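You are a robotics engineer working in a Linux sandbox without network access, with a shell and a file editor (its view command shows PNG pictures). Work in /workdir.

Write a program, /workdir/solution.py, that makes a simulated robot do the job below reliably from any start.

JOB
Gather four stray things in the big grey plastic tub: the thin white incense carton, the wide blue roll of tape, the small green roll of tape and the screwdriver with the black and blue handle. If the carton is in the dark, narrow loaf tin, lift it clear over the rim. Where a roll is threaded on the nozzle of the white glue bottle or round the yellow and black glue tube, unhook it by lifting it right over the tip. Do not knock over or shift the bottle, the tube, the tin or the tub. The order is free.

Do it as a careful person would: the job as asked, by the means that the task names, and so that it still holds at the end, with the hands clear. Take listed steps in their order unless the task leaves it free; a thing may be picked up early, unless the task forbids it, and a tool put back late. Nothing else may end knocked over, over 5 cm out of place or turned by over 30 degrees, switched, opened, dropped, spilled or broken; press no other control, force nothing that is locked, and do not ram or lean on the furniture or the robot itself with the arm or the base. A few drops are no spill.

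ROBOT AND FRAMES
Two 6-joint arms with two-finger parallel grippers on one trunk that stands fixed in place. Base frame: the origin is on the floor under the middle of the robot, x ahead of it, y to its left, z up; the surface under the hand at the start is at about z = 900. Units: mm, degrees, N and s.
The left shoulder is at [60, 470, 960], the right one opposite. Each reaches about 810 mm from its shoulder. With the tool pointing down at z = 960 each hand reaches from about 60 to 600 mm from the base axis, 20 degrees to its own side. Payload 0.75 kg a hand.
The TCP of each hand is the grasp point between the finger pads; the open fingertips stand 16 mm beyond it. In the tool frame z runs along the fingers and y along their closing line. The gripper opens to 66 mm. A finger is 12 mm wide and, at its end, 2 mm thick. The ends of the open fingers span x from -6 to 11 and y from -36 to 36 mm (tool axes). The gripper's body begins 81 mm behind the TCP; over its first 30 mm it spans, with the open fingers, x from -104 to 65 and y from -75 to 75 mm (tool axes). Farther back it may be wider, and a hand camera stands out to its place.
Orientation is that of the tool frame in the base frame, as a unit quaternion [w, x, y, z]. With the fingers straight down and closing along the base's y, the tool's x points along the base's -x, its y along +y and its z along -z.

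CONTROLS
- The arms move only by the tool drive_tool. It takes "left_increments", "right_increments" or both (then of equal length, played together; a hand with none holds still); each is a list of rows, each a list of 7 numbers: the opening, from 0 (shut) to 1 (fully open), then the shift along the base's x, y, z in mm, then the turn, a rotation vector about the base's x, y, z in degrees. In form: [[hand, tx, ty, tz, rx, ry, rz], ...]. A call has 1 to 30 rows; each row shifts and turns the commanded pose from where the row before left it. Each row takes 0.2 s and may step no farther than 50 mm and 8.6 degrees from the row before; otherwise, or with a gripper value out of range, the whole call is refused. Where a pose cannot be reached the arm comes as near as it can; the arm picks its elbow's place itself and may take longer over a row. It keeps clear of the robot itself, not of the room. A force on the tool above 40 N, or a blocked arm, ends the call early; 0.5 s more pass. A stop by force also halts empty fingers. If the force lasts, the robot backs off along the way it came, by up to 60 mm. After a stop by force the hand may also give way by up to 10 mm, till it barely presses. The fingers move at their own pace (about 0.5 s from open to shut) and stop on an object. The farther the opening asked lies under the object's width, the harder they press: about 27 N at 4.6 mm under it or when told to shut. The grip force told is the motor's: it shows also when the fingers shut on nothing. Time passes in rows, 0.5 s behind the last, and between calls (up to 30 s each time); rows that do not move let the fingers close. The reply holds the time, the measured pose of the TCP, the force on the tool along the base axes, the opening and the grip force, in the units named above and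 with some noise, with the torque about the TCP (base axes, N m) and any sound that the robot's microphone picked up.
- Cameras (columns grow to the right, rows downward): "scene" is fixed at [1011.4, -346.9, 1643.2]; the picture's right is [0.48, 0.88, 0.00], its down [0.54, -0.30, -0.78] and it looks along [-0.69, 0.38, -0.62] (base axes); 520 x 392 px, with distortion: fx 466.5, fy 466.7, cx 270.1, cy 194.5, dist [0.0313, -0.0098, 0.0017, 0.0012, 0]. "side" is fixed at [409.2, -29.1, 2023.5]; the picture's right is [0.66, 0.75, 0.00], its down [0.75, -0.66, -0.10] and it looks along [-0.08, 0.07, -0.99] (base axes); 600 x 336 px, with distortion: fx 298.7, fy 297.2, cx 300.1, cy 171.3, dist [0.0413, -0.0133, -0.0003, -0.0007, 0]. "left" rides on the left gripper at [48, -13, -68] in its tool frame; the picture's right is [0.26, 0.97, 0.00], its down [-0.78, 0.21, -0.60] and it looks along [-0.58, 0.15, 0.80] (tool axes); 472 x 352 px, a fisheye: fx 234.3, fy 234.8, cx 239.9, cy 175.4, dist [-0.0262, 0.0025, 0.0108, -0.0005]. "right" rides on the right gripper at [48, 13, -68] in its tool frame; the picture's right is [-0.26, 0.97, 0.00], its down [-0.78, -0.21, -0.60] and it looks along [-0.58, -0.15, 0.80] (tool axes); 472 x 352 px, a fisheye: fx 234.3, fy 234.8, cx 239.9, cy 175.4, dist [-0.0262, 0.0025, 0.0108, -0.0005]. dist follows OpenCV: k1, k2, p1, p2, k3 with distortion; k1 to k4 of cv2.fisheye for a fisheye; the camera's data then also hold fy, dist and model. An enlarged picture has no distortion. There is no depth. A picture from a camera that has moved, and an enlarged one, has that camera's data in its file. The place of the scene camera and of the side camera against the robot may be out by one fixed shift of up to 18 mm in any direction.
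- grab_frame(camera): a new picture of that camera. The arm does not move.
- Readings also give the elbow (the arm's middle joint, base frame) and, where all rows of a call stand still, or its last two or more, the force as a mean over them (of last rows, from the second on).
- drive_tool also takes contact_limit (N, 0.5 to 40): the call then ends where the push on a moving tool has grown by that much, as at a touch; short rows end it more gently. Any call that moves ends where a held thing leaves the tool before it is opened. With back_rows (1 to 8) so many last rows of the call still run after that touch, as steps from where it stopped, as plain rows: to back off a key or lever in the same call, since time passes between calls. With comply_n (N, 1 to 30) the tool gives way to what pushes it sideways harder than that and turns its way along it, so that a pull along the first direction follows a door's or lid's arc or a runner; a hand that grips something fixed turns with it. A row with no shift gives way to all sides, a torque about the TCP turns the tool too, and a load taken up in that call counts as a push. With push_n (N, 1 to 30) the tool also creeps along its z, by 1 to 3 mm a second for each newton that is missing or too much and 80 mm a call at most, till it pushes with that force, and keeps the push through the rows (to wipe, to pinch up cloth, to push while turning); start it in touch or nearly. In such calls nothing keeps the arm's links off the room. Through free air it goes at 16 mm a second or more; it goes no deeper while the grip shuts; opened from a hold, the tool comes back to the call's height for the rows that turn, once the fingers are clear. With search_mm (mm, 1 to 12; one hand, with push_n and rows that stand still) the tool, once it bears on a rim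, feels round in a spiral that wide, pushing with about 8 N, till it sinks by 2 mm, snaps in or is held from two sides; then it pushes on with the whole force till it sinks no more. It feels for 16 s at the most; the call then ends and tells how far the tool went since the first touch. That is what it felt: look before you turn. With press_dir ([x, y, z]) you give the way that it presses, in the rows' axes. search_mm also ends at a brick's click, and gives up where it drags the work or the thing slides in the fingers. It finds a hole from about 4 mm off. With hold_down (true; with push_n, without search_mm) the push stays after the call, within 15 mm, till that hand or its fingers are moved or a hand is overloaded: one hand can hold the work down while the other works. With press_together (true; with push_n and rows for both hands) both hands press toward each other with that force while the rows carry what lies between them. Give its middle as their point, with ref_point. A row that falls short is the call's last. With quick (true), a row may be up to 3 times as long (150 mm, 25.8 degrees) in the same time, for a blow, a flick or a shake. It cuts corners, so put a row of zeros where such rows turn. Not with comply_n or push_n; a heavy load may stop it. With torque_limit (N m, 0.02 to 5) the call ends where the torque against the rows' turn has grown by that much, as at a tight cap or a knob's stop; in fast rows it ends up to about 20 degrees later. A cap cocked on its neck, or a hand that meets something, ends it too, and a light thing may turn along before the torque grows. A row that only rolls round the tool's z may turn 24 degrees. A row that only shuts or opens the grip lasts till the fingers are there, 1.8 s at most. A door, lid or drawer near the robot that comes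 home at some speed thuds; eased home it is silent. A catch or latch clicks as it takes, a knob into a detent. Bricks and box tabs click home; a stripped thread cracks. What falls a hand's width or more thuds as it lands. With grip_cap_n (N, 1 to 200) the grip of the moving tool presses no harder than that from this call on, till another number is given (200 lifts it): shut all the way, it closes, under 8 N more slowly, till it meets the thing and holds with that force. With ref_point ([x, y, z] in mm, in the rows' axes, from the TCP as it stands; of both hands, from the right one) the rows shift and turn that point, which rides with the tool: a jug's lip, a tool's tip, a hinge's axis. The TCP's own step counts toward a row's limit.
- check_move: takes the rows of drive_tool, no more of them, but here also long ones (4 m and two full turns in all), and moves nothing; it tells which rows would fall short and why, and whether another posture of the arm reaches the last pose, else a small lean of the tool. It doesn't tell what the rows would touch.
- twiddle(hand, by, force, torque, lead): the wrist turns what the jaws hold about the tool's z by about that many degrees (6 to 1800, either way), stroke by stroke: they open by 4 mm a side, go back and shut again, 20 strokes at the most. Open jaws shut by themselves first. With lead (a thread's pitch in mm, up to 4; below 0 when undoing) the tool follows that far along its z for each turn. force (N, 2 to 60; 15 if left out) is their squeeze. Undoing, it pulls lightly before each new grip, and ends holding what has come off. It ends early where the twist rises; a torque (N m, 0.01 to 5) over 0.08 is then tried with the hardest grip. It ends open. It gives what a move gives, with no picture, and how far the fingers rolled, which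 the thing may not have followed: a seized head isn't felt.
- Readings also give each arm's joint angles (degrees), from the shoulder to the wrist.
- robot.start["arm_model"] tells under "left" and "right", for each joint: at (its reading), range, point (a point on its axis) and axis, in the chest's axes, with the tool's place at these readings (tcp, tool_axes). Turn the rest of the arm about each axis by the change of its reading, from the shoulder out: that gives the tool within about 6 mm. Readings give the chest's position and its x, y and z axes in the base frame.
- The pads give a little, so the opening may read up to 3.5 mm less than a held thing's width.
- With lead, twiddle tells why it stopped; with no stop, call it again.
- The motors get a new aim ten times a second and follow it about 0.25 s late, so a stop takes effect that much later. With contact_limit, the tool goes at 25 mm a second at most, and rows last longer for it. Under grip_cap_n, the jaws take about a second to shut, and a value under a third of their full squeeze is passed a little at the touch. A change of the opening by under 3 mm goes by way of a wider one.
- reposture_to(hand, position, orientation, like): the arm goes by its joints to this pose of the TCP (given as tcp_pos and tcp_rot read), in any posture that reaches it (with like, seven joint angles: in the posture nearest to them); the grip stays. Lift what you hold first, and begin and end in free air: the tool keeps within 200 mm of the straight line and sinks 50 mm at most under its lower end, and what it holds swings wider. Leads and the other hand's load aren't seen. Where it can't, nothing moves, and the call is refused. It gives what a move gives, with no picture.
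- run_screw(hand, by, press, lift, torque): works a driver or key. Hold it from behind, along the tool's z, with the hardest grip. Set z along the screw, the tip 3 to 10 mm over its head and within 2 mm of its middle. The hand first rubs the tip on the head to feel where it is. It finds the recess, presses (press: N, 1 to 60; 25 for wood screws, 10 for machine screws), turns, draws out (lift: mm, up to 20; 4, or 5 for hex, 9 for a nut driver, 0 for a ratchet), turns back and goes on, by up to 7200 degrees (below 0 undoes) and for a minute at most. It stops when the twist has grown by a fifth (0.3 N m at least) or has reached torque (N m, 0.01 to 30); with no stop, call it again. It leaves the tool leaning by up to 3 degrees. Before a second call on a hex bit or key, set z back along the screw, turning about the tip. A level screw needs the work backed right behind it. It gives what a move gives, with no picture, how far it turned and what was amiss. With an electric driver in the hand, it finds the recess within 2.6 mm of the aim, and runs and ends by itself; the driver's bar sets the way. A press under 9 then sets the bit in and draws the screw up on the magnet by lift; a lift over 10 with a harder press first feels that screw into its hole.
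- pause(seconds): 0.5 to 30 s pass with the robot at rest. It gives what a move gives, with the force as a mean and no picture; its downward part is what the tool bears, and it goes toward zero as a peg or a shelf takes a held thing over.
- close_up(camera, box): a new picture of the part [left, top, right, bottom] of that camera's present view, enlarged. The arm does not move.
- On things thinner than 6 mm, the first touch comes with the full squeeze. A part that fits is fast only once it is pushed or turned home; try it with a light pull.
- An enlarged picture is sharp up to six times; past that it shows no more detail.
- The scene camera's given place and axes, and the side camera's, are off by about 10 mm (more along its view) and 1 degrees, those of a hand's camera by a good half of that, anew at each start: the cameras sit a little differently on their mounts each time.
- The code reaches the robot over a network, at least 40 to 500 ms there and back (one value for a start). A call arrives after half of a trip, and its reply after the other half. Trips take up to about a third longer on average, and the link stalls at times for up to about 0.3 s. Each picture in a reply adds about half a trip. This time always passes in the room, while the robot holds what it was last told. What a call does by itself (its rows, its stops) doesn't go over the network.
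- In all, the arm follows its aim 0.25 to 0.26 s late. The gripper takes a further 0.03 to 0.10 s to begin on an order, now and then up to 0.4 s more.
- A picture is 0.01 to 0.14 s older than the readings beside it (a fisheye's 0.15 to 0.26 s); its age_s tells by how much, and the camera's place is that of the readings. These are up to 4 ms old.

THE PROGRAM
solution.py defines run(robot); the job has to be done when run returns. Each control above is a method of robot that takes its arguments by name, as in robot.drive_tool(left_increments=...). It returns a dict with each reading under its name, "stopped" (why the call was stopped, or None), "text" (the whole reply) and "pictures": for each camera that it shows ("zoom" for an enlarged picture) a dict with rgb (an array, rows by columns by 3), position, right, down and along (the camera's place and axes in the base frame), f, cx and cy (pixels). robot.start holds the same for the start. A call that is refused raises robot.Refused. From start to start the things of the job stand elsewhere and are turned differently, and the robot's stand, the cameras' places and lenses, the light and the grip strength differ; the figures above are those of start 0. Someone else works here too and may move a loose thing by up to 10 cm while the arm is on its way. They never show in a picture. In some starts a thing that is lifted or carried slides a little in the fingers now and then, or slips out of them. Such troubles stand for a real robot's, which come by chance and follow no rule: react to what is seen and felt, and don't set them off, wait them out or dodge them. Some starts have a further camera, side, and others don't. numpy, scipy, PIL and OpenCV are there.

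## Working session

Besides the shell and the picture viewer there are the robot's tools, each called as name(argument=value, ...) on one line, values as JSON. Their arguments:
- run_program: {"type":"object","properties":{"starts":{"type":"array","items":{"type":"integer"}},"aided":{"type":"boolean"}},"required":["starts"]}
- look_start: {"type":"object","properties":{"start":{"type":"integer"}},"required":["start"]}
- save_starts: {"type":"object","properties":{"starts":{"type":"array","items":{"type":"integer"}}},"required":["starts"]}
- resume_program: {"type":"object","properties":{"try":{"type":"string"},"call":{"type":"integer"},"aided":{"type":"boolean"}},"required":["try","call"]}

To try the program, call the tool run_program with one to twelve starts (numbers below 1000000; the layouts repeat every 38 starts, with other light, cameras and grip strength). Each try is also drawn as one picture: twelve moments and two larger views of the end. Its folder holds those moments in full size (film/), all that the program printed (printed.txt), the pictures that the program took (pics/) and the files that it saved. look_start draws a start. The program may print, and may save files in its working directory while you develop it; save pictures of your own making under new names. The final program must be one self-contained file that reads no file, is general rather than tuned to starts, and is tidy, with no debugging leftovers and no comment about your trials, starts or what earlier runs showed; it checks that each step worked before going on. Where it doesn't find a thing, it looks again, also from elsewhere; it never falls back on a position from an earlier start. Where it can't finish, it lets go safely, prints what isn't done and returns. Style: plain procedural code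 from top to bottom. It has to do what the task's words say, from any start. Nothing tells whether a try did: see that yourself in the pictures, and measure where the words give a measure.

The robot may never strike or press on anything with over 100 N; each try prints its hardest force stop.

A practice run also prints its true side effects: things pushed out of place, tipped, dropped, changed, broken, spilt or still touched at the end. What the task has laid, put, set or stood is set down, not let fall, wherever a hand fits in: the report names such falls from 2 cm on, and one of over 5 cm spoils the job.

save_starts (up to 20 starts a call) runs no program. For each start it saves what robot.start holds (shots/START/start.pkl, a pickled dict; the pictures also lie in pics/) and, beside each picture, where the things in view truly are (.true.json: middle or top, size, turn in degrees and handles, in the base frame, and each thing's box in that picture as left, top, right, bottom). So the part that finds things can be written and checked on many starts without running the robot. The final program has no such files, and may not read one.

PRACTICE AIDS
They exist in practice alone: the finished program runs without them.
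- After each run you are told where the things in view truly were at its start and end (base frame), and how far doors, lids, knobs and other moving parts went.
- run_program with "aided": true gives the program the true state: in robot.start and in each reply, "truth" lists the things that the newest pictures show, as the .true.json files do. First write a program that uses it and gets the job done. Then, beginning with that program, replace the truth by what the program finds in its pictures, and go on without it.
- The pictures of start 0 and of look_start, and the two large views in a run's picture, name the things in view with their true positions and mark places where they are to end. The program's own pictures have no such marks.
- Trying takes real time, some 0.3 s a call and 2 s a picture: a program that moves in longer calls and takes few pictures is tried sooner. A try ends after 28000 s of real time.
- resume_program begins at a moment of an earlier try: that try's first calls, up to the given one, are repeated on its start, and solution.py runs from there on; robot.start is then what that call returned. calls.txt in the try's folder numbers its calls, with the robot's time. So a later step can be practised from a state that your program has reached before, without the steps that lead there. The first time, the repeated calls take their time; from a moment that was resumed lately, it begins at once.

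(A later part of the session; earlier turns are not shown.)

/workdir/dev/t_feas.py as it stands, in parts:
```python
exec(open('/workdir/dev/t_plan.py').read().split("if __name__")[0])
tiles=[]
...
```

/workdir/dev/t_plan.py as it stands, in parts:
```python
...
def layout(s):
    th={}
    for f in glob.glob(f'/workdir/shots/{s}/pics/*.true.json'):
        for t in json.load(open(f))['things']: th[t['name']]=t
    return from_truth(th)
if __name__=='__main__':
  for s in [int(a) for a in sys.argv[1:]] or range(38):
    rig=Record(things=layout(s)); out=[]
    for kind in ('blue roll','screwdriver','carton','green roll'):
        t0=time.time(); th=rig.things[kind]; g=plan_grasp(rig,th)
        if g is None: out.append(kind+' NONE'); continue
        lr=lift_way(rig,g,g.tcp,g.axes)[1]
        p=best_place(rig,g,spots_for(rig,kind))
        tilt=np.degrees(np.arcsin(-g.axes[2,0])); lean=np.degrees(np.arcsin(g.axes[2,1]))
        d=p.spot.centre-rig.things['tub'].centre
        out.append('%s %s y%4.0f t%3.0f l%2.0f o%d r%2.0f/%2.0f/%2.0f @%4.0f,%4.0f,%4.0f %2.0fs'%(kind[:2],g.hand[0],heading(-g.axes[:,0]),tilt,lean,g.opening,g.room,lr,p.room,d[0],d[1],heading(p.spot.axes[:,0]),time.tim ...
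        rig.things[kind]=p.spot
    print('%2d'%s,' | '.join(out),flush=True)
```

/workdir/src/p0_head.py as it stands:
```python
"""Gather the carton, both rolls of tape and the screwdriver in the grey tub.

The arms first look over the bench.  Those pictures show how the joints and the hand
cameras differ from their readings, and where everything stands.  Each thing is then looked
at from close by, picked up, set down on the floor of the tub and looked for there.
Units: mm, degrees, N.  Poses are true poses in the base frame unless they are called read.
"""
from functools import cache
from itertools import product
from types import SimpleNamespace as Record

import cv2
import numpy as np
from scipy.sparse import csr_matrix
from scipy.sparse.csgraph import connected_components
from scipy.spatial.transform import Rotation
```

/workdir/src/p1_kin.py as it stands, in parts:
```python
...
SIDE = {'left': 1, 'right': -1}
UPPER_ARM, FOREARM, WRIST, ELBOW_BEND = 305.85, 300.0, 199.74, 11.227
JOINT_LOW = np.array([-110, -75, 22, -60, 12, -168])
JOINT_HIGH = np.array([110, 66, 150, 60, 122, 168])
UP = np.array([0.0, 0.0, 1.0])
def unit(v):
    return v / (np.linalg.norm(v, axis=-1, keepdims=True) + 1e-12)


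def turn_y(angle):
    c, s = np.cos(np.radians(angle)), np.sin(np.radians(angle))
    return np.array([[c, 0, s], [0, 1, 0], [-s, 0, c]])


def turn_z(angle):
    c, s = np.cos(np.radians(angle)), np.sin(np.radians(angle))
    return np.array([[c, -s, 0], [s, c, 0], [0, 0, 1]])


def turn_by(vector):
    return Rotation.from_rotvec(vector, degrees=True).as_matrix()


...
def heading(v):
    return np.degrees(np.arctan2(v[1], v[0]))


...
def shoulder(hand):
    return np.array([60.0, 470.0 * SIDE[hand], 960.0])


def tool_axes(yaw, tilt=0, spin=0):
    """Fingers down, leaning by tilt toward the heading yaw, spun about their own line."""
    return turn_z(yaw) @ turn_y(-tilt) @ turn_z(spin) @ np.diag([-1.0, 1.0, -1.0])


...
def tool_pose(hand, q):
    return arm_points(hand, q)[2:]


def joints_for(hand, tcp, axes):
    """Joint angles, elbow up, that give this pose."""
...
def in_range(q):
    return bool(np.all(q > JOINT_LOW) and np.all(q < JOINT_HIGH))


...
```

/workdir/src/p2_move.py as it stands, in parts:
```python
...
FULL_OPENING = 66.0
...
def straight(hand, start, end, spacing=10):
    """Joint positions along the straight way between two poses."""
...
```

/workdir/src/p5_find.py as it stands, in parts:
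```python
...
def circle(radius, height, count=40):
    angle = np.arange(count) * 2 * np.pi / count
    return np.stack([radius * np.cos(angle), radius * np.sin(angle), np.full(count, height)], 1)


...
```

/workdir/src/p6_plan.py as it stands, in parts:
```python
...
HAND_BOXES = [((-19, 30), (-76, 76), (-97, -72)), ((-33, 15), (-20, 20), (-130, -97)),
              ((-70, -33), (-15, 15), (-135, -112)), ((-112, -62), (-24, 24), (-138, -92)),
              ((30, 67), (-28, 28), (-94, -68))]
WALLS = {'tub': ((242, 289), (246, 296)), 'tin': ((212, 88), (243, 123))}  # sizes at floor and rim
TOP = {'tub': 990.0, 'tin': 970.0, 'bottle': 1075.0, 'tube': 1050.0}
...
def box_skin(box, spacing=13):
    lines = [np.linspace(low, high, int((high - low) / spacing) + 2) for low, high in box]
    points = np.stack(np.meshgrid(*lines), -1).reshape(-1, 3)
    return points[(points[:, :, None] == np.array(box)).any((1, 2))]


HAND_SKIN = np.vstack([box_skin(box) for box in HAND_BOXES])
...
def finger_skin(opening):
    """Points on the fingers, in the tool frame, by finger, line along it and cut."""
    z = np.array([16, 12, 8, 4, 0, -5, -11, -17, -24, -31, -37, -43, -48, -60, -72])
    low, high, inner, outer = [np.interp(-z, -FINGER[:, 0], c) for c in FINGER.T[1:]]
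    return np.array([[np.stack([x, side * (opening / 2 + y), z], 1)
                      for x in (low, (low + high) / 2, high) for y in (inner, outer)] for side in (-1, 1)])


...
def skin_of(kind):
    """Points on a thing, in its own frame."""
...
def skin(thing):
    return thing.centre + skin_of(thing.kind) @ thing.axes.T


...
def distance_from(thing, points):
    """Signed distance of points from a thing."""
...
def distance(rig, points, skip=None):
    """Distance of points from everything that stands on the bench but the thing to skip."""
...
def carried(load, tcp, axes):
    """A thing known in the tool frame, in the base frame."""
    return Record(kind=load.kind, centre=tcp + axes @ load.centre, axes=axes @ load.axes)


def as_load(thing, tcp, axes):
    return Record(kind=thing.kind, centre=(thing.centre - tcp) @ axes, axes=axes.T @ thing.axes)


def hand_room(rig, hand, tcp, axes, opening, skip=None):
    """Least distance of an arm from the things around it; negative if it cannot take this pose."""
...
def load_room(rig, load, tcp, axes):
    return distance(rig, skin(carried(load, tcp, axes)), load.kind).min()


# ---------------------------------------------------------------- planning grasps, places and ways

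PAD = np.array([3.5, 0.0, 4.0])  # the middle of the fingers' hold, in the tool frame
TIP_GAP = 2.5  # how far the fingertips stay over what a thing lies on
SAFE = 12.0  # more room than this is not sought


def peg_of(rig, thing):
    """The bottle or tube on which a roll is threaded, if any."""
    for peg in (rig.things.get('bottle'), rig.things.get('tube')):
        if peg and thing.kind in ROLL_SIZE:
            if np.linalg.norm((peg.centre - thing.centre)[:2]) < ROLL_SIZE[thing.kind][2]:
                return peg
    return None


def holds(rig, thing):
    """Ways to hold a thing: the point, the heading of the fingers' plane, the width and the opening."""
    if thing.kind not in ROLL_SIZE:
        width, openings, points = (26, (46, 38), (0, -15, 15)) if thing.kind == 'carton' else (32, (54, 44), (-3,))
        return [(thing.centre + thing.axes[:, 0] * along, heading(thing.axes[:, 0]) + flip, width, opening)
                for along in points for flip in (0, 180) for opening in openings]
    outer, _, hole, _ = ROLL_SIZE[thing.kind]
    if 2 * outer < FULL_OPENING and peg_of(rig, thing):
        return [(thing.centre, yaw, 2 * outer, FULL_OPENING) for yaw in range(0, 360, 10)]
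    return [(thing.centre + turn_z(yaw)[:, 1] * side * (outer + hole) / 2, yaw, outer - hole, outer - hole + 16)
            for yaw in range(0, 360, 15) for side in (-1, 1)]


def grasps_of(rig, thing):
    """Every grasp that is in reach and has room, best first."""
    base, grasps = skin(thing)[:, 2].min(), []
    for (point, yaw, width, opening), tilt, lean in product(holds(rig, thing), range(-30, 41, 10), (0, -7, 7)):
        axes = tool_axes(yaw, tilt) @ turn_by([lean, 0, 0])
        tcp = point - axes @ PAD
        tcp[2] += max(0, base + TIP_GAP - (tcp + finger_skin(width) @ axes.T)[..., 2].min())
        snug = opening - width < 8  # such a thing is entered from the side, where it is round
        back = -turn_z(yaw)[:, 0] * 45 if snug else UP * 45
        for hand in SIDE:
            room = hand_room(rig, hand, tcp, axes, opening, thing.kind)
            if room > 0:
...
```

View /workdir/view/a.png

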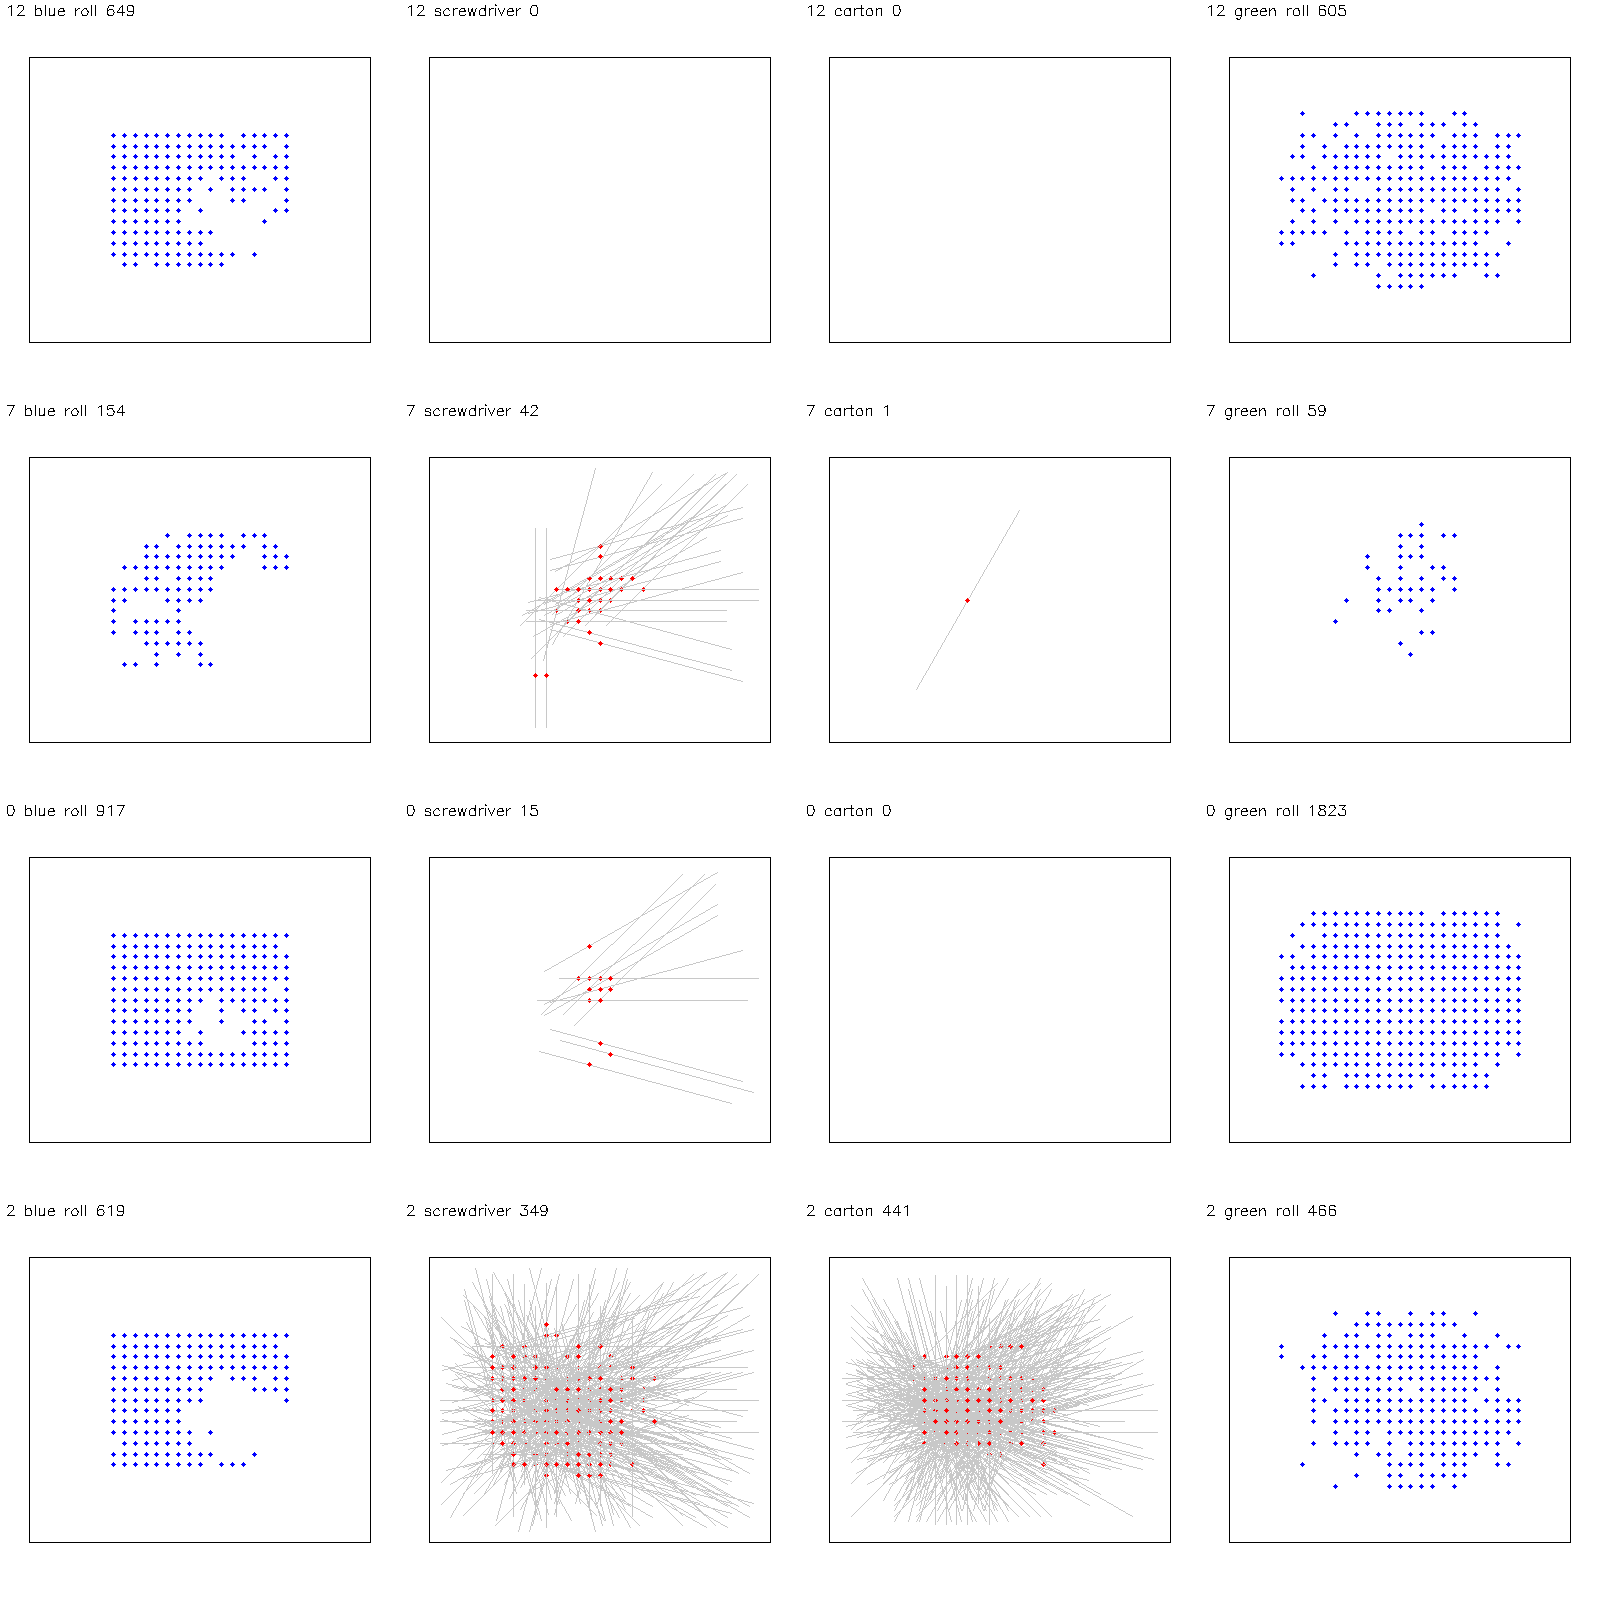

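```bash
cd /workdir; python - <<'E'
s=open('src/p6_plan.py').read()
head=s.split('# ---------------------------------------------------------------- planning grasps')[0]
new='''# ---------------------------------------------------------------- planning grasps, places and ways

PAD = np.array([3.5, 0.0, 4.0])  # the middle of the fingers' hold, in the tool frame
TIP_GAP = 2.5  # how far the fingertips stay over what a thing lies on
OVER = 22.0  # how far a load passes over a rim or a tip
SAFE = 14.0  # more room than this is not sought


def crowding(room):
    """The cost of having this little room; other costs are weighed against it."""
    return np.maximum(SAFE - room, 0) ** 2 / 8 + 100 * (room < 1)


def peg_of(rig, thing):
    """The bottle or tube on which a roll is threaded, if any."""
    for peg in (rig.things.get('bottle'), rig.things.get('tube')):
        if peg and thing.kind in ROLL_SIZE:
            if np.linalg.norm((peg.centre - thing.centre)[:2]) < ROLL_SIZE[thing.kind][2]:
                return peg
    return None


def holds(rig, thing):
    """Ways to hold a thing: the point, the heading of the fingers' plane, the width and the opening."""
    if thing.kind not in ROLL_SIZE:
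        width, openings = (26, (46, 38)) if thing.kind == 'carton' else (32, (54, 44))
        return [(thing.centre, heading(thing.axes[:, 0]) + flip, width, opening)
                for flip in (0, 180) for opening in openings]
    outer, _, hole, _ = ROLL_SIZE[thing.kind]
    if 2 * outer < FULL_OPENING and peg_of(rig, thing):
        return [(thing.centre, yaw, 2 * outer, FULL_OPENING) for yaw in range(0, 360, 10)]
    return [(thing.centre + turn_z(yaw)[:, 1] * side * (outer + hole) / 2, yaw, outer - hole, outer - hole + 16)
            for yaw in range(0, 360, 15) for side in (-1, 1)]


def over_base(tcp, axes, width, base):
    """The TCP, raised if need be so that the fingertips stay off the surface at height base."""
    return tcp + UP * max(0, base + TIP_GAP - (tcp + finger_skin(width) @ axes.T)[..., 2].min())


def lift_way(rig, grasp, tcp, axes):
    """TCP positions that take a load up clear of what surrounds it, and the least room on the way."""
    def room_at(point):
        return min(hand_room(rig, grasp.hand, point, axes, grasp.width, thing.kind),
                   1.3 * load_room(rig, grasp.load, point, axes), 1.3 * SAFE)

    thing = carried(grasp.load, tcp, axes)
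    peg = peg_of(rig, thing)
    rise = TOP[peg.kind if peg else 'tub'] + OVER - skin(thing)[:, 2].min()
    swerves = np.vstack([np.zeros(3), circle(1.5, 0, 4), circle(4, 0, 8)]) + UP * 8
    way, least = [tcp], np.inf
    while way[-1][2] < tcp[2] + rise:
        rooms = [room_at(way[-1] + swerves[0])]
        rooms += [room_at(way[-1] + swerve) for swerve in swerves[1:] if rooms[0] < 1.3 * SAFE]
        best = np.argmax(rooms - 0.1 * np.linalg.norm(swerves[:len(rooms), :2], axis=1))
        way.append(way[-1] + swerves[best])
        least = min(least, rooms[best] + max(0, 70 - (way[-1] - tcp)[2]) / 3)
    return np.array(way[1:]), least


def grasps_of(rig, thing):
    """The cheapest grasp of each style that is in reach and has room to close and lift."""
    base, styles = skin(thing)[:, 2].min(), {}
    for (point, yaw, width, opening), tilt, lean in product(holds(rig, thing), range(-30, 41, 5), (0, -7, 7)):
        axes = tool_axes(yaw, tilt) @ turn_by([lean, 0, 0])
        tcp = over_base(point - axes @ PAD, axes, width, base)
        snug = opening - width < 8  # such a thing is entered from the side, where it is round
        back = -turn_z(yaw)[:, 0] * 45 if snug else UP * 45
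        for hand in SIDE:
            room = np.inf
            for way in (0, back + UP * 65, back):
                room = min(room, hand_room(rig, hand, tcp + way, axes, opening, thing.kind)) if room > 1 else 0
            if room > 1 and not (snug and lean):
                spin, load = joints_for(hand, tcp, axes)[5], as_load(thing, tcp, axes)
                cost = abs(tilt - 5) / 15 + abs(lean) / 3 + abs(spin) / (15 if snug else 120) - (opening - width) / 4
                style = (hand, tilt, lean, round(load.centre[1] / 20), thing.kind == 'screwdriver' and load.axes[0, 0] > 0)
                styles.setdefault(style, []).append(Record(
                    hand=hand, tcp=tcp, axes=axes, width=width, opening=opening, back=back, load=load,
                    tilt=tilt, style=style, room=room, cost=cost + crowding(room)))
    grasps = [min(alike, key=lambda grasp: grasp.cost) for alike in styles.values()]
    grasps = sorted(grasps, key=lambda grasp: grasp.cost)[:24]
    for grasp in grasps:
        grasp.cost += crowding(lift_way(rig, grasp, grasp.tcp, grasp.axes)[1])
    return grasps


def over_rim(hand, load, tcp, axes):
    """The pose above a place at which the load clears the rim, tipped outward if the reach needs it."""
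    outward = np.cross(unit((tcp - shoulder(hand)) * [1, 1, 0]), UP)
    for tip in range(0, 31, 3):
        tipped = turn_by(outward * tip) @ axes
        above = tcp + UP * (TOP['tub'] + OVER - skin(carried(load, tcp, tipped))[:, 2].min())
        if in_range(joints_for(hand, above, tipped)):
            break
    return above, tipped


def place_room(rig, grasp, tcp, axes):
    """The least room of the hand on its way down to a place and up again."""
    room = hand_room(rig, grasp.hand, tcp, axes, grasp.opening, grasp.load.kind)
    if room > 1:
        way = straight(grasp.hand, (tcp, axes), over_rim(grasp.hand, grasp.load, tcp, axes), 45)
        room = min(room, *(hand_room(rig, grasp.hand, *tool_pose(grasp.hand, q), grasp.opening, grasp.load.kind)
                           if in_range(q) else 0 for q in way))
    return room


def places_for(rig, kind, grasps):
    """A spread of good ways to set a thing flat on the tub's floor.

    The hand may tilt more or less than at the grasp: the thing then pivots between the pads as it lands.
    """
    tub, manners = rig.things['tub'], {}
    for grasp, pitch in product(grasps, range(-20, 21, 5)):
        manner, cost = (grasp.style[0], grasp.tilt + pitch, *grasp.style[2:]), grasp.cost + abs(pitch) / 2.5
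        if cost < manners.get(manner, (np.inf,))[0]:
            manners[manner] = (cost, grasp, pitch)
    steps = np.array(list(product(range(-99, 100, 9), range(-117, 118, 9), [0])))
    centres = (tub.centre + steps @ tub.axes.T) * [1, 1, 0] + UP * (FLOOR + HALF_HEIGHT[kind])
    poses, costs = [], []
    for yaw in range(0, 360, 12):
        flat = tub.axes @ turn_z(yaw)
        free = distance(rig, centres[:, None] + skin_of(kind) @ flat.T, kind).min(1)
        for cost, grasp, pitch in manners.values():
            level = flat @ grasp.load.axes.T
            axes = level @ turn_y(pitch)
            tcp = over_base(centres[0] + level @ (PAD - grasp.load.centre) - axes @ PAD, axes, grasp.width, FLOOR)
            body = tcp - centres[0] + np.vstack([HAND_SKIN, finger_skin(grasp.opening)[:, 3, -3]]) @ axes.T
            body = (body[body[:, 2] + centres[0, 2] < max(TOP['tub'] + 10, body[:, 2].min() + centres[0, 2] + 1)]) @ tub.axes
            walls = np.array(WALLS['tub'][1]) / 2 - 6 - np.maximum(steps + body.max(0), -steps - body.min(0))[:, :2]
            reach = np.linalg.norm(centres + tcp - centres[0] - axes[:, 2] * WRIST - shoulder(grasp.hand), axis=1)
            poses.append((cost, grasp, flat, free, tcp - centres[0], axes, 0 if kind in ROLL_SIZE else yaw // 24))
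            costs.append(cost + crowding(np.minimum(free, walls.min(1))) + 100 * (reach > WRIST_REACH))
    places, tries = {}, Counter()
    for number, cell in zip(*np.unravel_index(np.argsort(costs, axis=None), (len(costs), len(steps)))):
        cost, grasp, flat, free, offset, axes, turn = poses[number]
        key = (*steps[cell] // 18, turn)
        if costs[number][cell] > 60 or len(places) == 300 or tries.total() == 4000:
            break
        if key not in places and tries[key] < 25 and in_range(joints_for(grasp.hand, centres[cell] + offset, axes)):
            tries[key] += 1
            room = min(free[cell], place_room(rig, grasp, centres[cell] + offset, axes))
            if cost + crowding(room) < costs[number][cell] + 3:
                places[key] = Record(grasp=grasp, spot=Record(kind=kind, centre=centres[cell], axes=flat), room=room,
                                     tcp=centres[cell] + offset, axes=axes, cost=cost + crowding(room))
    return list(places.values())


def first_place(pools):
    """The place from the first pool with which the places of all pools go together best."""
    chains, costs = np.zeros((1, 0), int), np.zeros(1)
    for number, pool in enumerate(pools):
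        points = np.array([np.vstack([skin(p.spot), p.tcp + np.vstack([
            finger_skin(p.grasp.opening)[:, 1::4, :8:2].reshape(-1, 3), box_skin(HAND_BOXES[-1], 30)]) @ p.axes.T])
            for p in pool])
        total = costs[:, None] + [place.cost for place in pool]
        for earlier, chosen in zip(pools[:number], chains.T):
            total += crowding(np.array([distance_from(p.spot, points).min(1) for p in earlier]))[chosen]
        kept = np.argsort(total, axis=None)[:20000]
        chains, costs = np.column_stack([chains[kept // len(pool)], kept % len(pool)]), total.flat[kept]
    return [pool[n] for pool, n in zip(pools, chains[0])]


'''
open('src/p6_plan.py','w').write(head+new)
s=open('src/p0_head.py').read().replace('from functools','from collections import Counter\nfrom functools'); open('src/p0_head.py','w').write(s)
s=open('src/p1_kin.py').read().replace('[-110, -75, 22,','[-110, -75, 29,').replace("UP = np","WRIST_REACH = 598.0  # from the shoulder, with the elbow at its least bend\nUP = np"); open('src/p1_kin.py','w').write(s)
s=open('dev/t_plan.py').read().split("if __name__")[0]
s+='''if __name__=='__main__':
  tiles=[]
  for s in [int(a) for a in sys.argv[2:]] or range(38):
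    rig=Record(things=layout(s)); out=[]; pools=[]; t0=time.time(); T=[]
    K=('blue roll','screwdriver','carton','green roll')
    for kind in K:
        G=grasps_of(rig,rig.things[kind]); T.append(time.time()-t0); pools.append(places_for(rig,kind,G)); T.append(time.time()-t0)
    if not all(pools): print(s,'EMPTY',[len(p) for p in pools]); continue
    C=first_place(pools); T.append(time.time()-t0)
    tub=rig.things['tub']; im=np.full((400,400,3),255,np.uint8); P=lambda p:(int(200-(p[1]-tub.centre[1])*1.2),int(200-(p[0]-tub.centre[0])*1.2))
    cv2.rectangle(im,P(tub.centre+[119,142,0]),P(tub.centre-[119,142,0]),(0,0,0))
    for kind,p,pool,col in zip(K,C,pools,[(255,0,0),(0,0,0),(0,0,255),(0,160,0)]):
        g=p.grasp; lr=lift_way(rig,g,g.tcp,g.axes)[1]
        pr=min(place_room(rig,g,p.tcp,p.axes),distance(rig,skin(p.spot),kind).min())
        out.append('%s %s y%4.0f t%3.0f>%3.0f l%2.0f o%d r%2.0f/%2.0f/%2.0f n%3d'%(kind[:2],g.hand[0],heading(-g.axes[:,0]),g.tilt,np.degrees(np.arcsin(-p.axes[2,0])),g.style[2],g.opening,g.room,lr,pr,len(pool)))
        rig.things[kind]=p.spot
        for x in skin(p.spot): cv2.circle(im,P(x),2,col,-1)
        for b in (HAND_BOXES[0],HAND_BOXES[-1]): cv2.polylines(im,[cv2.convexHull(np.array([P(x) for x in p.tcp+box_skin(b)@p.axes.T]))],True,col)
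    cv2.putText(im,str(s),(5,15),0,0.5,(0,0,0)); tiles.append(im)
    print('%2d'%s,' | '.join(out),'%.0fs'%T[-1],np.round(np.diff([0]+T)) if len(sys.argv)<6 else '',flush=True)
  while len(tiles)%4: tiles.append(tiles[0]*0)
  cv2.imwrite(sys.argv[1],np.vstack([np.hstack(tiles[i:i+4]) for i in range(0,len(tiles),4)]))
'''
open('dev/t_plan.py','w').write(s)
E
export OMP_NUM_THREADS=1 OPENBLAS_NUM_THREADS=1; (timeout 550 python dev/t_plan.py view/a.png 12 0 6 & timeout 550 python dev/t_plan.py view/b.png 7 11 17; wait)
```

```text
 7 bl r y  90 t 40> 40 l 0 o34 r12/13/16 n 70 | sc l y-162 t-15> -5 l 7 o54 r20/18/11 n300 | ca l y  -0 t 15> 15 l 0 o38 r12/18/12 n300 | gr r y  30 t 20> 20 l 0 o66 r10/18/12 n 99 14s [5. 1. 0. 2. 1. 1. 1. 1. 1.]
12 EMPTY [70, 45, 0, 126]
 0 bl r y  75 t 40> 40 l 0 o34 r11/12/17 n 70 | sc l y  18 t  5>  5 l 7 o54 r20/18/ 9 n247 | ca l y-177 t 15> 15 l 0 o38 r10/18/ 8 n160 | gr r y  20 t 30> 30 l 0 o66 r10/18/ 8 n126 15s [5. 2. 0. 1. 1. 1. 3. 1. 1.]
 6 bl r y  45 t 40> 40 l-7 o34 r12/13/14 n 70 | sc l y  18 t 10> 10 l 0 o54 r20/18/15 n300 | ca l y  -1 t  0> -0 l 7 o38 r 7/18/10 n300 | gr r y  20 t  5>  5 l 0 o66 r10/18/16 n126 15s [5. 1. 0. 1. 1. 1. 3. 1. 1.]
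11 EMPTY [70, 45, 0, 128]
17 bl r y  75 t 40> 40 l 0 o34 r11/12/14 n 70 | sc l y  18 t  0> -0 l-7 o54 r20/18/12 n300 | ca l y  -0 t 15> 15 l 0 o38 r12/18/14 n300 | gr r y  20 t  5>  5 l 0 o66 r10/18/14 n128 16s [5. 2. 0. 1. 1. 1. 3. 1. 1.]
```

```bash
cd /workdir; cat > /tmp/d.py <<'E'
exec(open('/workdir/dev/t_plan.py').read().split("if __name__")[0])
rig=Record(things=layout(12)); tub=rig.things['tub']
G=grasps_of(rig,rig.things['carton']); print([(g.style[1:3],round(g.room),round(g.cost,1)) for g in G])
g=[g for g in G if g.style[1:3]==(20,0)][0]
for pitch in (-20,-10,0,10,20):
  for yaw in (-50,):
    for c in ((470,-64),(480,-80),(480,-100)):
        flat=turn_z(yaw+(0 if g.load.axes[0,0]<0 else 180)); level=flat@g.load.axes.T; axes=level@turn_y(pitch)
        tcp=over_base(np.array([*c,911])+level@(PAD-g.load.centre)-axes@PAD,axes,g.width,FLOOR)
        up=over_rim('left',g.load,tcp,axes)
        print(pitch,yaw,c,'tilt %.0f'%np.degrees(np.arcsin(-axes[2,0])),joints_for('left',tcp,axes),hand_room(rig,'left',tcp,axes,38,'carton'),up[0],'%.0f'%np.degrees(np.arcsin(-up[1][2,0])),place_room(rig,g,tcp,axes))
E
python /tmp/d.py
```

```text
[((5, 0), 13, np.float64(-2.5)), ((0, 0), 13, np.float64(-2.3)), ((10, 0), 12, np.float64(-2.0)), ((-5, 0), 13, np.float64(-1.8)), ((15, 0), 12, np.float64(-1.2)), ((-10, 0), 12, np.float64(-0.3)), ((-15, 0), 11, np.float64(0.6)), ((20, 0), 9, np.float64(2.0)), ((-20, 0), 8, np.float64(3.5)), ((0, 7), 7, np.float64(6.9)), ((0, -7), 6, np.float64(7.1)), ((5, 7), 6, np.float64(7.7)), ((5, -7), 6, np.float64(7.8)), ((-5, 7), 6, np.float64(8.7)), ((25, 0), 4, np.float64(9.4)), ((10, 7), 5, np.float64(9.5)), ((10, -7), 5, np.float64(9.6)), ((-5, -7), 6, np.float64(9.6)), ((-10, 7), 5, np.float64(10.9)), ((15, 7), 4, np.float64(11.7)), ((15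, -7), 4, np.float64(11.7)), ((-10, -7), 5, np.float64(11.8)), ((-15, 7), 4, np.float64(13.6)), ((20, 7), 4, np.float64(14.3))]
-20 -50 (470, -64) tilt 40 [53.07 43.82 57.24 -3.13 39.02  4.79] -5.760501851277482 [ 470.07  -64.08 1065.04] 43 -5.760501851277482
-20 -50 (480, -80) tilt 40 [53.23 49.12 47.32 -3.01 43.64  4.66] 3.760501851277482 [ 480.07  -80.08 1072.44] 49 3.760501851277482
-20 -50 (480, -100) tilt 40 [54.41 55.09 35.9  -3.75 49.15  5.84] 3.760501851277482 [ 480.07 -100.08 1079.21] 55 3.760501851277482
-10 -50 (470, -64) tilt 30 [52.91 52.61 36.87 -1.67 60.55  3.34] 2.2499689034211237 [ 470.66  -64.79 1063.83] 42 2.2499689034211237
-10 -50 (480, -80) tilt 30 [53.07 65.72 11.23 -1.6  73.09  3.13] -50.0 [ 480.66  -80.79 1071.33] 48 -50.0
-10 -50 (480, -100) tilt 30 [54.2  66.06 11.23 -2.2  72.79  4.29] -50.0 [ 480.66 -100.79 1078.24] 54 -50.0
0 -50 (470, -64) tilt 20 [52.75 64.72 11.23 -0.95 84.08  2.69] -50.0 [ 471.23  -65.47 1066.47] 44 -50.0
0 -50 (480, -80) tilt 20 [52.91 65.12 11.23 -1.   83.68  2.85] -50.0 [ 481.23  -81.47 1073.77] 50 -50.0
0 -50 (480, -100) tilt 20 [53.99 65.45 11.23 -1.37 83.37  3.91] -50.0 [ 481.23 -101.47 1073.84] 50 -50.0
10 -50 (470, -64) tilt 10 [52.61 64.72 11.23 -0.45 94.07  2.54] -50.0 [ 471.77  -66.11 1061.36] 40 -50.0
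10 -50 (480, -80) tilt 10 [52.76 65.1  11.23 -0.48 93.68  2.69] -50.0 [ 481.77  -82.11 1061.37] 40 -50.0
10 -50 (480, -100) tilt 10 [53.79 65.41 11.23 -0.66 93.38  3.69] -50.0 [ 481.77 -102.11 1061.44] 40 -50.0
20 -50 (470, -64) tilt 0 [ 52.47  65.23  11.23  -0.   103.55   2.47] -50.0 [ 472.25  -66.68 1047.47] 30 -50.0
20 -50 (480, -80) tilt 0 [ 52.62  65.58  11.23  -0.   103.19   2.62] -50.0 [ 482.25  -82.68 1047.48] 30 -50.0
20 -50 (480, -100) tilt 0 [ 53.6   65.87  11.23  -0.   102.91   3.6 ] -50.0 [ 482.25 -102.68 1047.55] 30 -50.0
```

```bash
cd /workdir; sed -i 's/axes = level @ turn_y(pitch)/axes = level @ turn_y(-pitch)/' src/p6_plan.py; export OMP_NUM_THREADS=1 OPENBLAS_NUM_THREADS=1; (timeout 550 python dev/t_plan.py view/a.png 12 11 0 6 7 17 9 13 25 34 16 37 & timeout 550 python dev/t_plan.py view/b.png 1 2 5 10 18 22 28 30 32 35 14 29; wait) | sort -n
```

```text
 0 bl r y  75 t 40> 40 l 0 o34 r11/12/16 n 70 | sc l y  18 t 40> 40 l 0 o54 r20/18/10 n300 | ca l y-177 t 15> 20 l 0 o38 r10/18/11 n300 | gr r y  20 t 20> 20 l 0 o66 r10/18/13 n129 16s 
 1 bl r y  45 t 40> 40 l-7 o34 r14/13/20 n 70 | sc l y  18 t  0> -0 l 7 o54 r20/18/12 n300 | ca l y  -0 t  5>  5 l 0 o38 r13/18/14 n300 | gr r y  20 t  5>  5 l 0 o66 r10/18/14 n129 16s 
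 2 bl r y  60 t 35> 30 l-7 o34 r14/15/14 n 70 | sc l y  18 t  0> -0 l 0 o54 r20/18/13 n300 | ca l y   5 t  5>  5 l 0 o38 r12/18/11 n300 | gr r y  30 t  5>  5 l 0 o66 r10/18/11 n128 16s 
 5 bl r y  30 t 35> 30 l-7 o34 r 9/10/14 n 70 | sc l y  18 t  5>  5 l 7 o54 r20/18/11 n300 | ca l y  -0 t  5>  5 l 0 o38 r13/18/14 n300 | gr r y  20 t  5>  5 l 0 o66 r10/18/14 n126 14s 
 6 bl r y  45 t 40> 40 l-7 o34 r12/13/14 n 70 | sc l y  18 t  5>  5 l 0 o54 r20/18/15 n300 | ca l y  -1 t  0> -0 l 7 o38 r 7/18/12 n300 | gr r y  20 t  5>  5 l 0 o66 r10/18/12 n129 15s 
 7 bl r y  90 t 40> 45 l 0 o34 r12/13/12 n 70 | sc l y  18 t 15> 15 l 0 o54 r20/18/13 n300 | ca l y  -0 t  0> -0 l 7 o38 r 7/18/10 n300 | gr r y  30 t 20> 20 l 0 o66 r10/18/13 n115 14s 
 9 bl r y  75 t 40> 40 l 0 o34 r11/12/14 n 70 | sc l y  18 t 40> 40 l 0 o54 r20/18/10 n209 | ca l y  -0 t  0> -0 l 0 o38 r13/18/ 3 n204 | gr r y  20 t 30> 30 l 0 o66 r10/18/ 8 n125 13s 
10 bl r y  60 t 35> 35 l-7 o34 r14/15/14 n 70 | sc l y  18 t  5>  5 l-7 o54 r20/18/10 n300 | ca l y  -0 t 15> 15 l 0 o38 r12/18/10 n300 | gr r y  20 t  5>  5 l 0 o66 r10/18/12 n128 15s 
11 bl r y  45 t 35> 35 l-7 o34 r12/12/ 5 n 70 | sc l y  18 t 40> 50 l 0 o54 r20/18/10 n 62 | ca l y -10 t 20> 40 l 0 o38 r 9/18/ 3 n 46 | gr r y  10 t 30> 30 l 0 o66 r10/18/16 n129 13s 
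12 bl r y  45 t 35> 35 l-7 o34 r13/12/ 5 n 70 | sc l y  18 t 40> 50 l 0 o54 r20/18/10 n 62 | ca l y  -0 t 20> 40 l 0 o38 r 9/18/ 3 n 43 | gr r y  10 t 30> 30 l 0 o66 r10/18/14 n130 12s 
13 bl r y  45 t 40> 40 l-7 o34 r14/13/17 n 70 | sc l y  18 t 20> 40 l-7 o54 r20/18/14 n150 | ca l y  -0 t 15> 20 l 0 o38 r12/18/10 n144 | gr r y  10 t 40> 40 l 0 o66 r10/18/ 7 n129 12s 
14 bl r y  90 t 40> 40 l 0 o34 r12/13/10 n 70 | sc l y  18 t 25> 25 l 0 o54 r20/18/10 n300 | ca l y  -0 t 10> 10 l 0 o38 r12/18/12 n300 | gr r y  30 t 25> 25 l 0 o66 r10/18/10 n130 13s 
16 bl r y  30 t 35> 35 l-7 o34 r10/10/17 n 70 | sc l y  18 t  0> -0 l 7 o54 r20/18/12 n300 | ca l y  -0 t 15> 15 l 0 o38 r12/18/12 n300 | gr r y  10 t 25> 25 l 0 o66 r10/18/11 n129 13s 
17 bl r y  75 t 40> 40 l 0 o34 r11/12/14 n 70 | sc l y  18 t  0> -0 l-7 o54 r20/18/12 n300 | ca l y  -0 t 15> 15 l 0 o38 r12/18/14 n300 | gr r y  20 t  5>  5 l 0 o66 r10/18/14 n129 16s 
18 bl r y  90 t 40> 40 l 0 o34 r12/14/16 n 70 | sc l y  18 t 15> 15 l 0 o54 r20/18/13 n300 | ca l y   3 t  0> -0 l 7 o38 r 7/18/ 9 n300 | gr r y  20 t 25> 25 l 0 o66 r10/18/12 n114 13s 
22 bl r y  45 t 40> 40 l-7 o34 r14/13/17 n 70 | sc l y-162 t 15> 25 l 0 o54 r20/18/16 n300 | ca l y  -0 t -5> -5 l 0 o38 r13/18/10 n300 | gr r y  10 t 15> 15 l 0 o66 r10/18/12 n129 14s 
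25 bl r y  90 t 40> 40 l 0 o34 r12/13/15 n 70 | sc l y  18 t 40> 40 l 0 o54 r20/18/10 n209 | ca l y   6 t  0> -0 l 0 o38 r13/18/ 3 n281 | gr r y  20 t 30> 30 l 0 o66 r10/18/13 n126 13s 
28 bl r y  75 t 40> 40 l 0 o34 r11/12/14 n 70 | sc l y  18 t 15> 15 l 0 o54 r20/18/16 n300 | ca l y  -0 t 10> 10 l 0 o38 r10/18/12 n300 | gr r y  30 t 30> 30 l 0 o66 r10/18/10 n127 14s 
29 bl r y  30 t 35> 30 l-7 o34 r 9/10/ 8 n 70 | sc l y  18 t 40> 40 l-7 o54 r20/18/14 n209 | ca l y  -0 t 15> 20 l 0 o38 r12/18/11 n204 | gr r y  10 t 40> 40 l 0 o66 r10/18/ 6 n124 10s 
30 bl r y  75 t 40> 40 l 0 o34 r11/12/15 n 70 | sc l y  18 t 25> 25 l 0 o54 r20/18/12 n300 | ca l y  -0 t 15> 20 l 0 o38 r12/18/11 n300 | gr r y  20 t 35> 35 l 0 o66 r10/18/12 n129 15s 
32 bl r y  30 t 35> 30 l-7 o34 r11/10/14 n 70 | sc l y  18 t  5>  5 l 7 o54 r20/18/11 n300 | ca l y  -4 t  5>  5 l 0 o38 r12/18/14 n300 | gr r y  20 t  5>  5 l 0 o66 r10/18/15 n127 13s 
34 bl r y  75 t 40> 40 l 0 o34 r11/12/12 n 70 | sc l y-162 t  0> -5 l-7 o54 r20/18/ 9 n150 | ca l y  -9 t 15> 30 l 0 o38 r11/18/15 n156 | gr r y  20 t 15> 15 l 0 o66 r10/18/12 n129 14s 
35 bl r y  45 t 40> 40 l-7 o34 r14/13/20 n 70 | sc l y  18 t  0> -0 l 7 o54 r20/18/12 n300 | ca l y  -5 t  5>  5 l 0 o38 r12/18/14 n300 | gr r y  20 t  5>  5 l 0 o66 r10/18/14 n130 13s 
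37 bl r y  45 t 40> 40 l-7 o34 r14/13/11 n 70 | sc l y  18 t 20> 20 l 0 o54 r20/18/11 n209 | ca l y   1 t  0> -0 l 7 o38 r 7/18/ 3 n256 | gr r y  20 t 10> 10 l 0 o66 r10/18/15 n128 12s 
```

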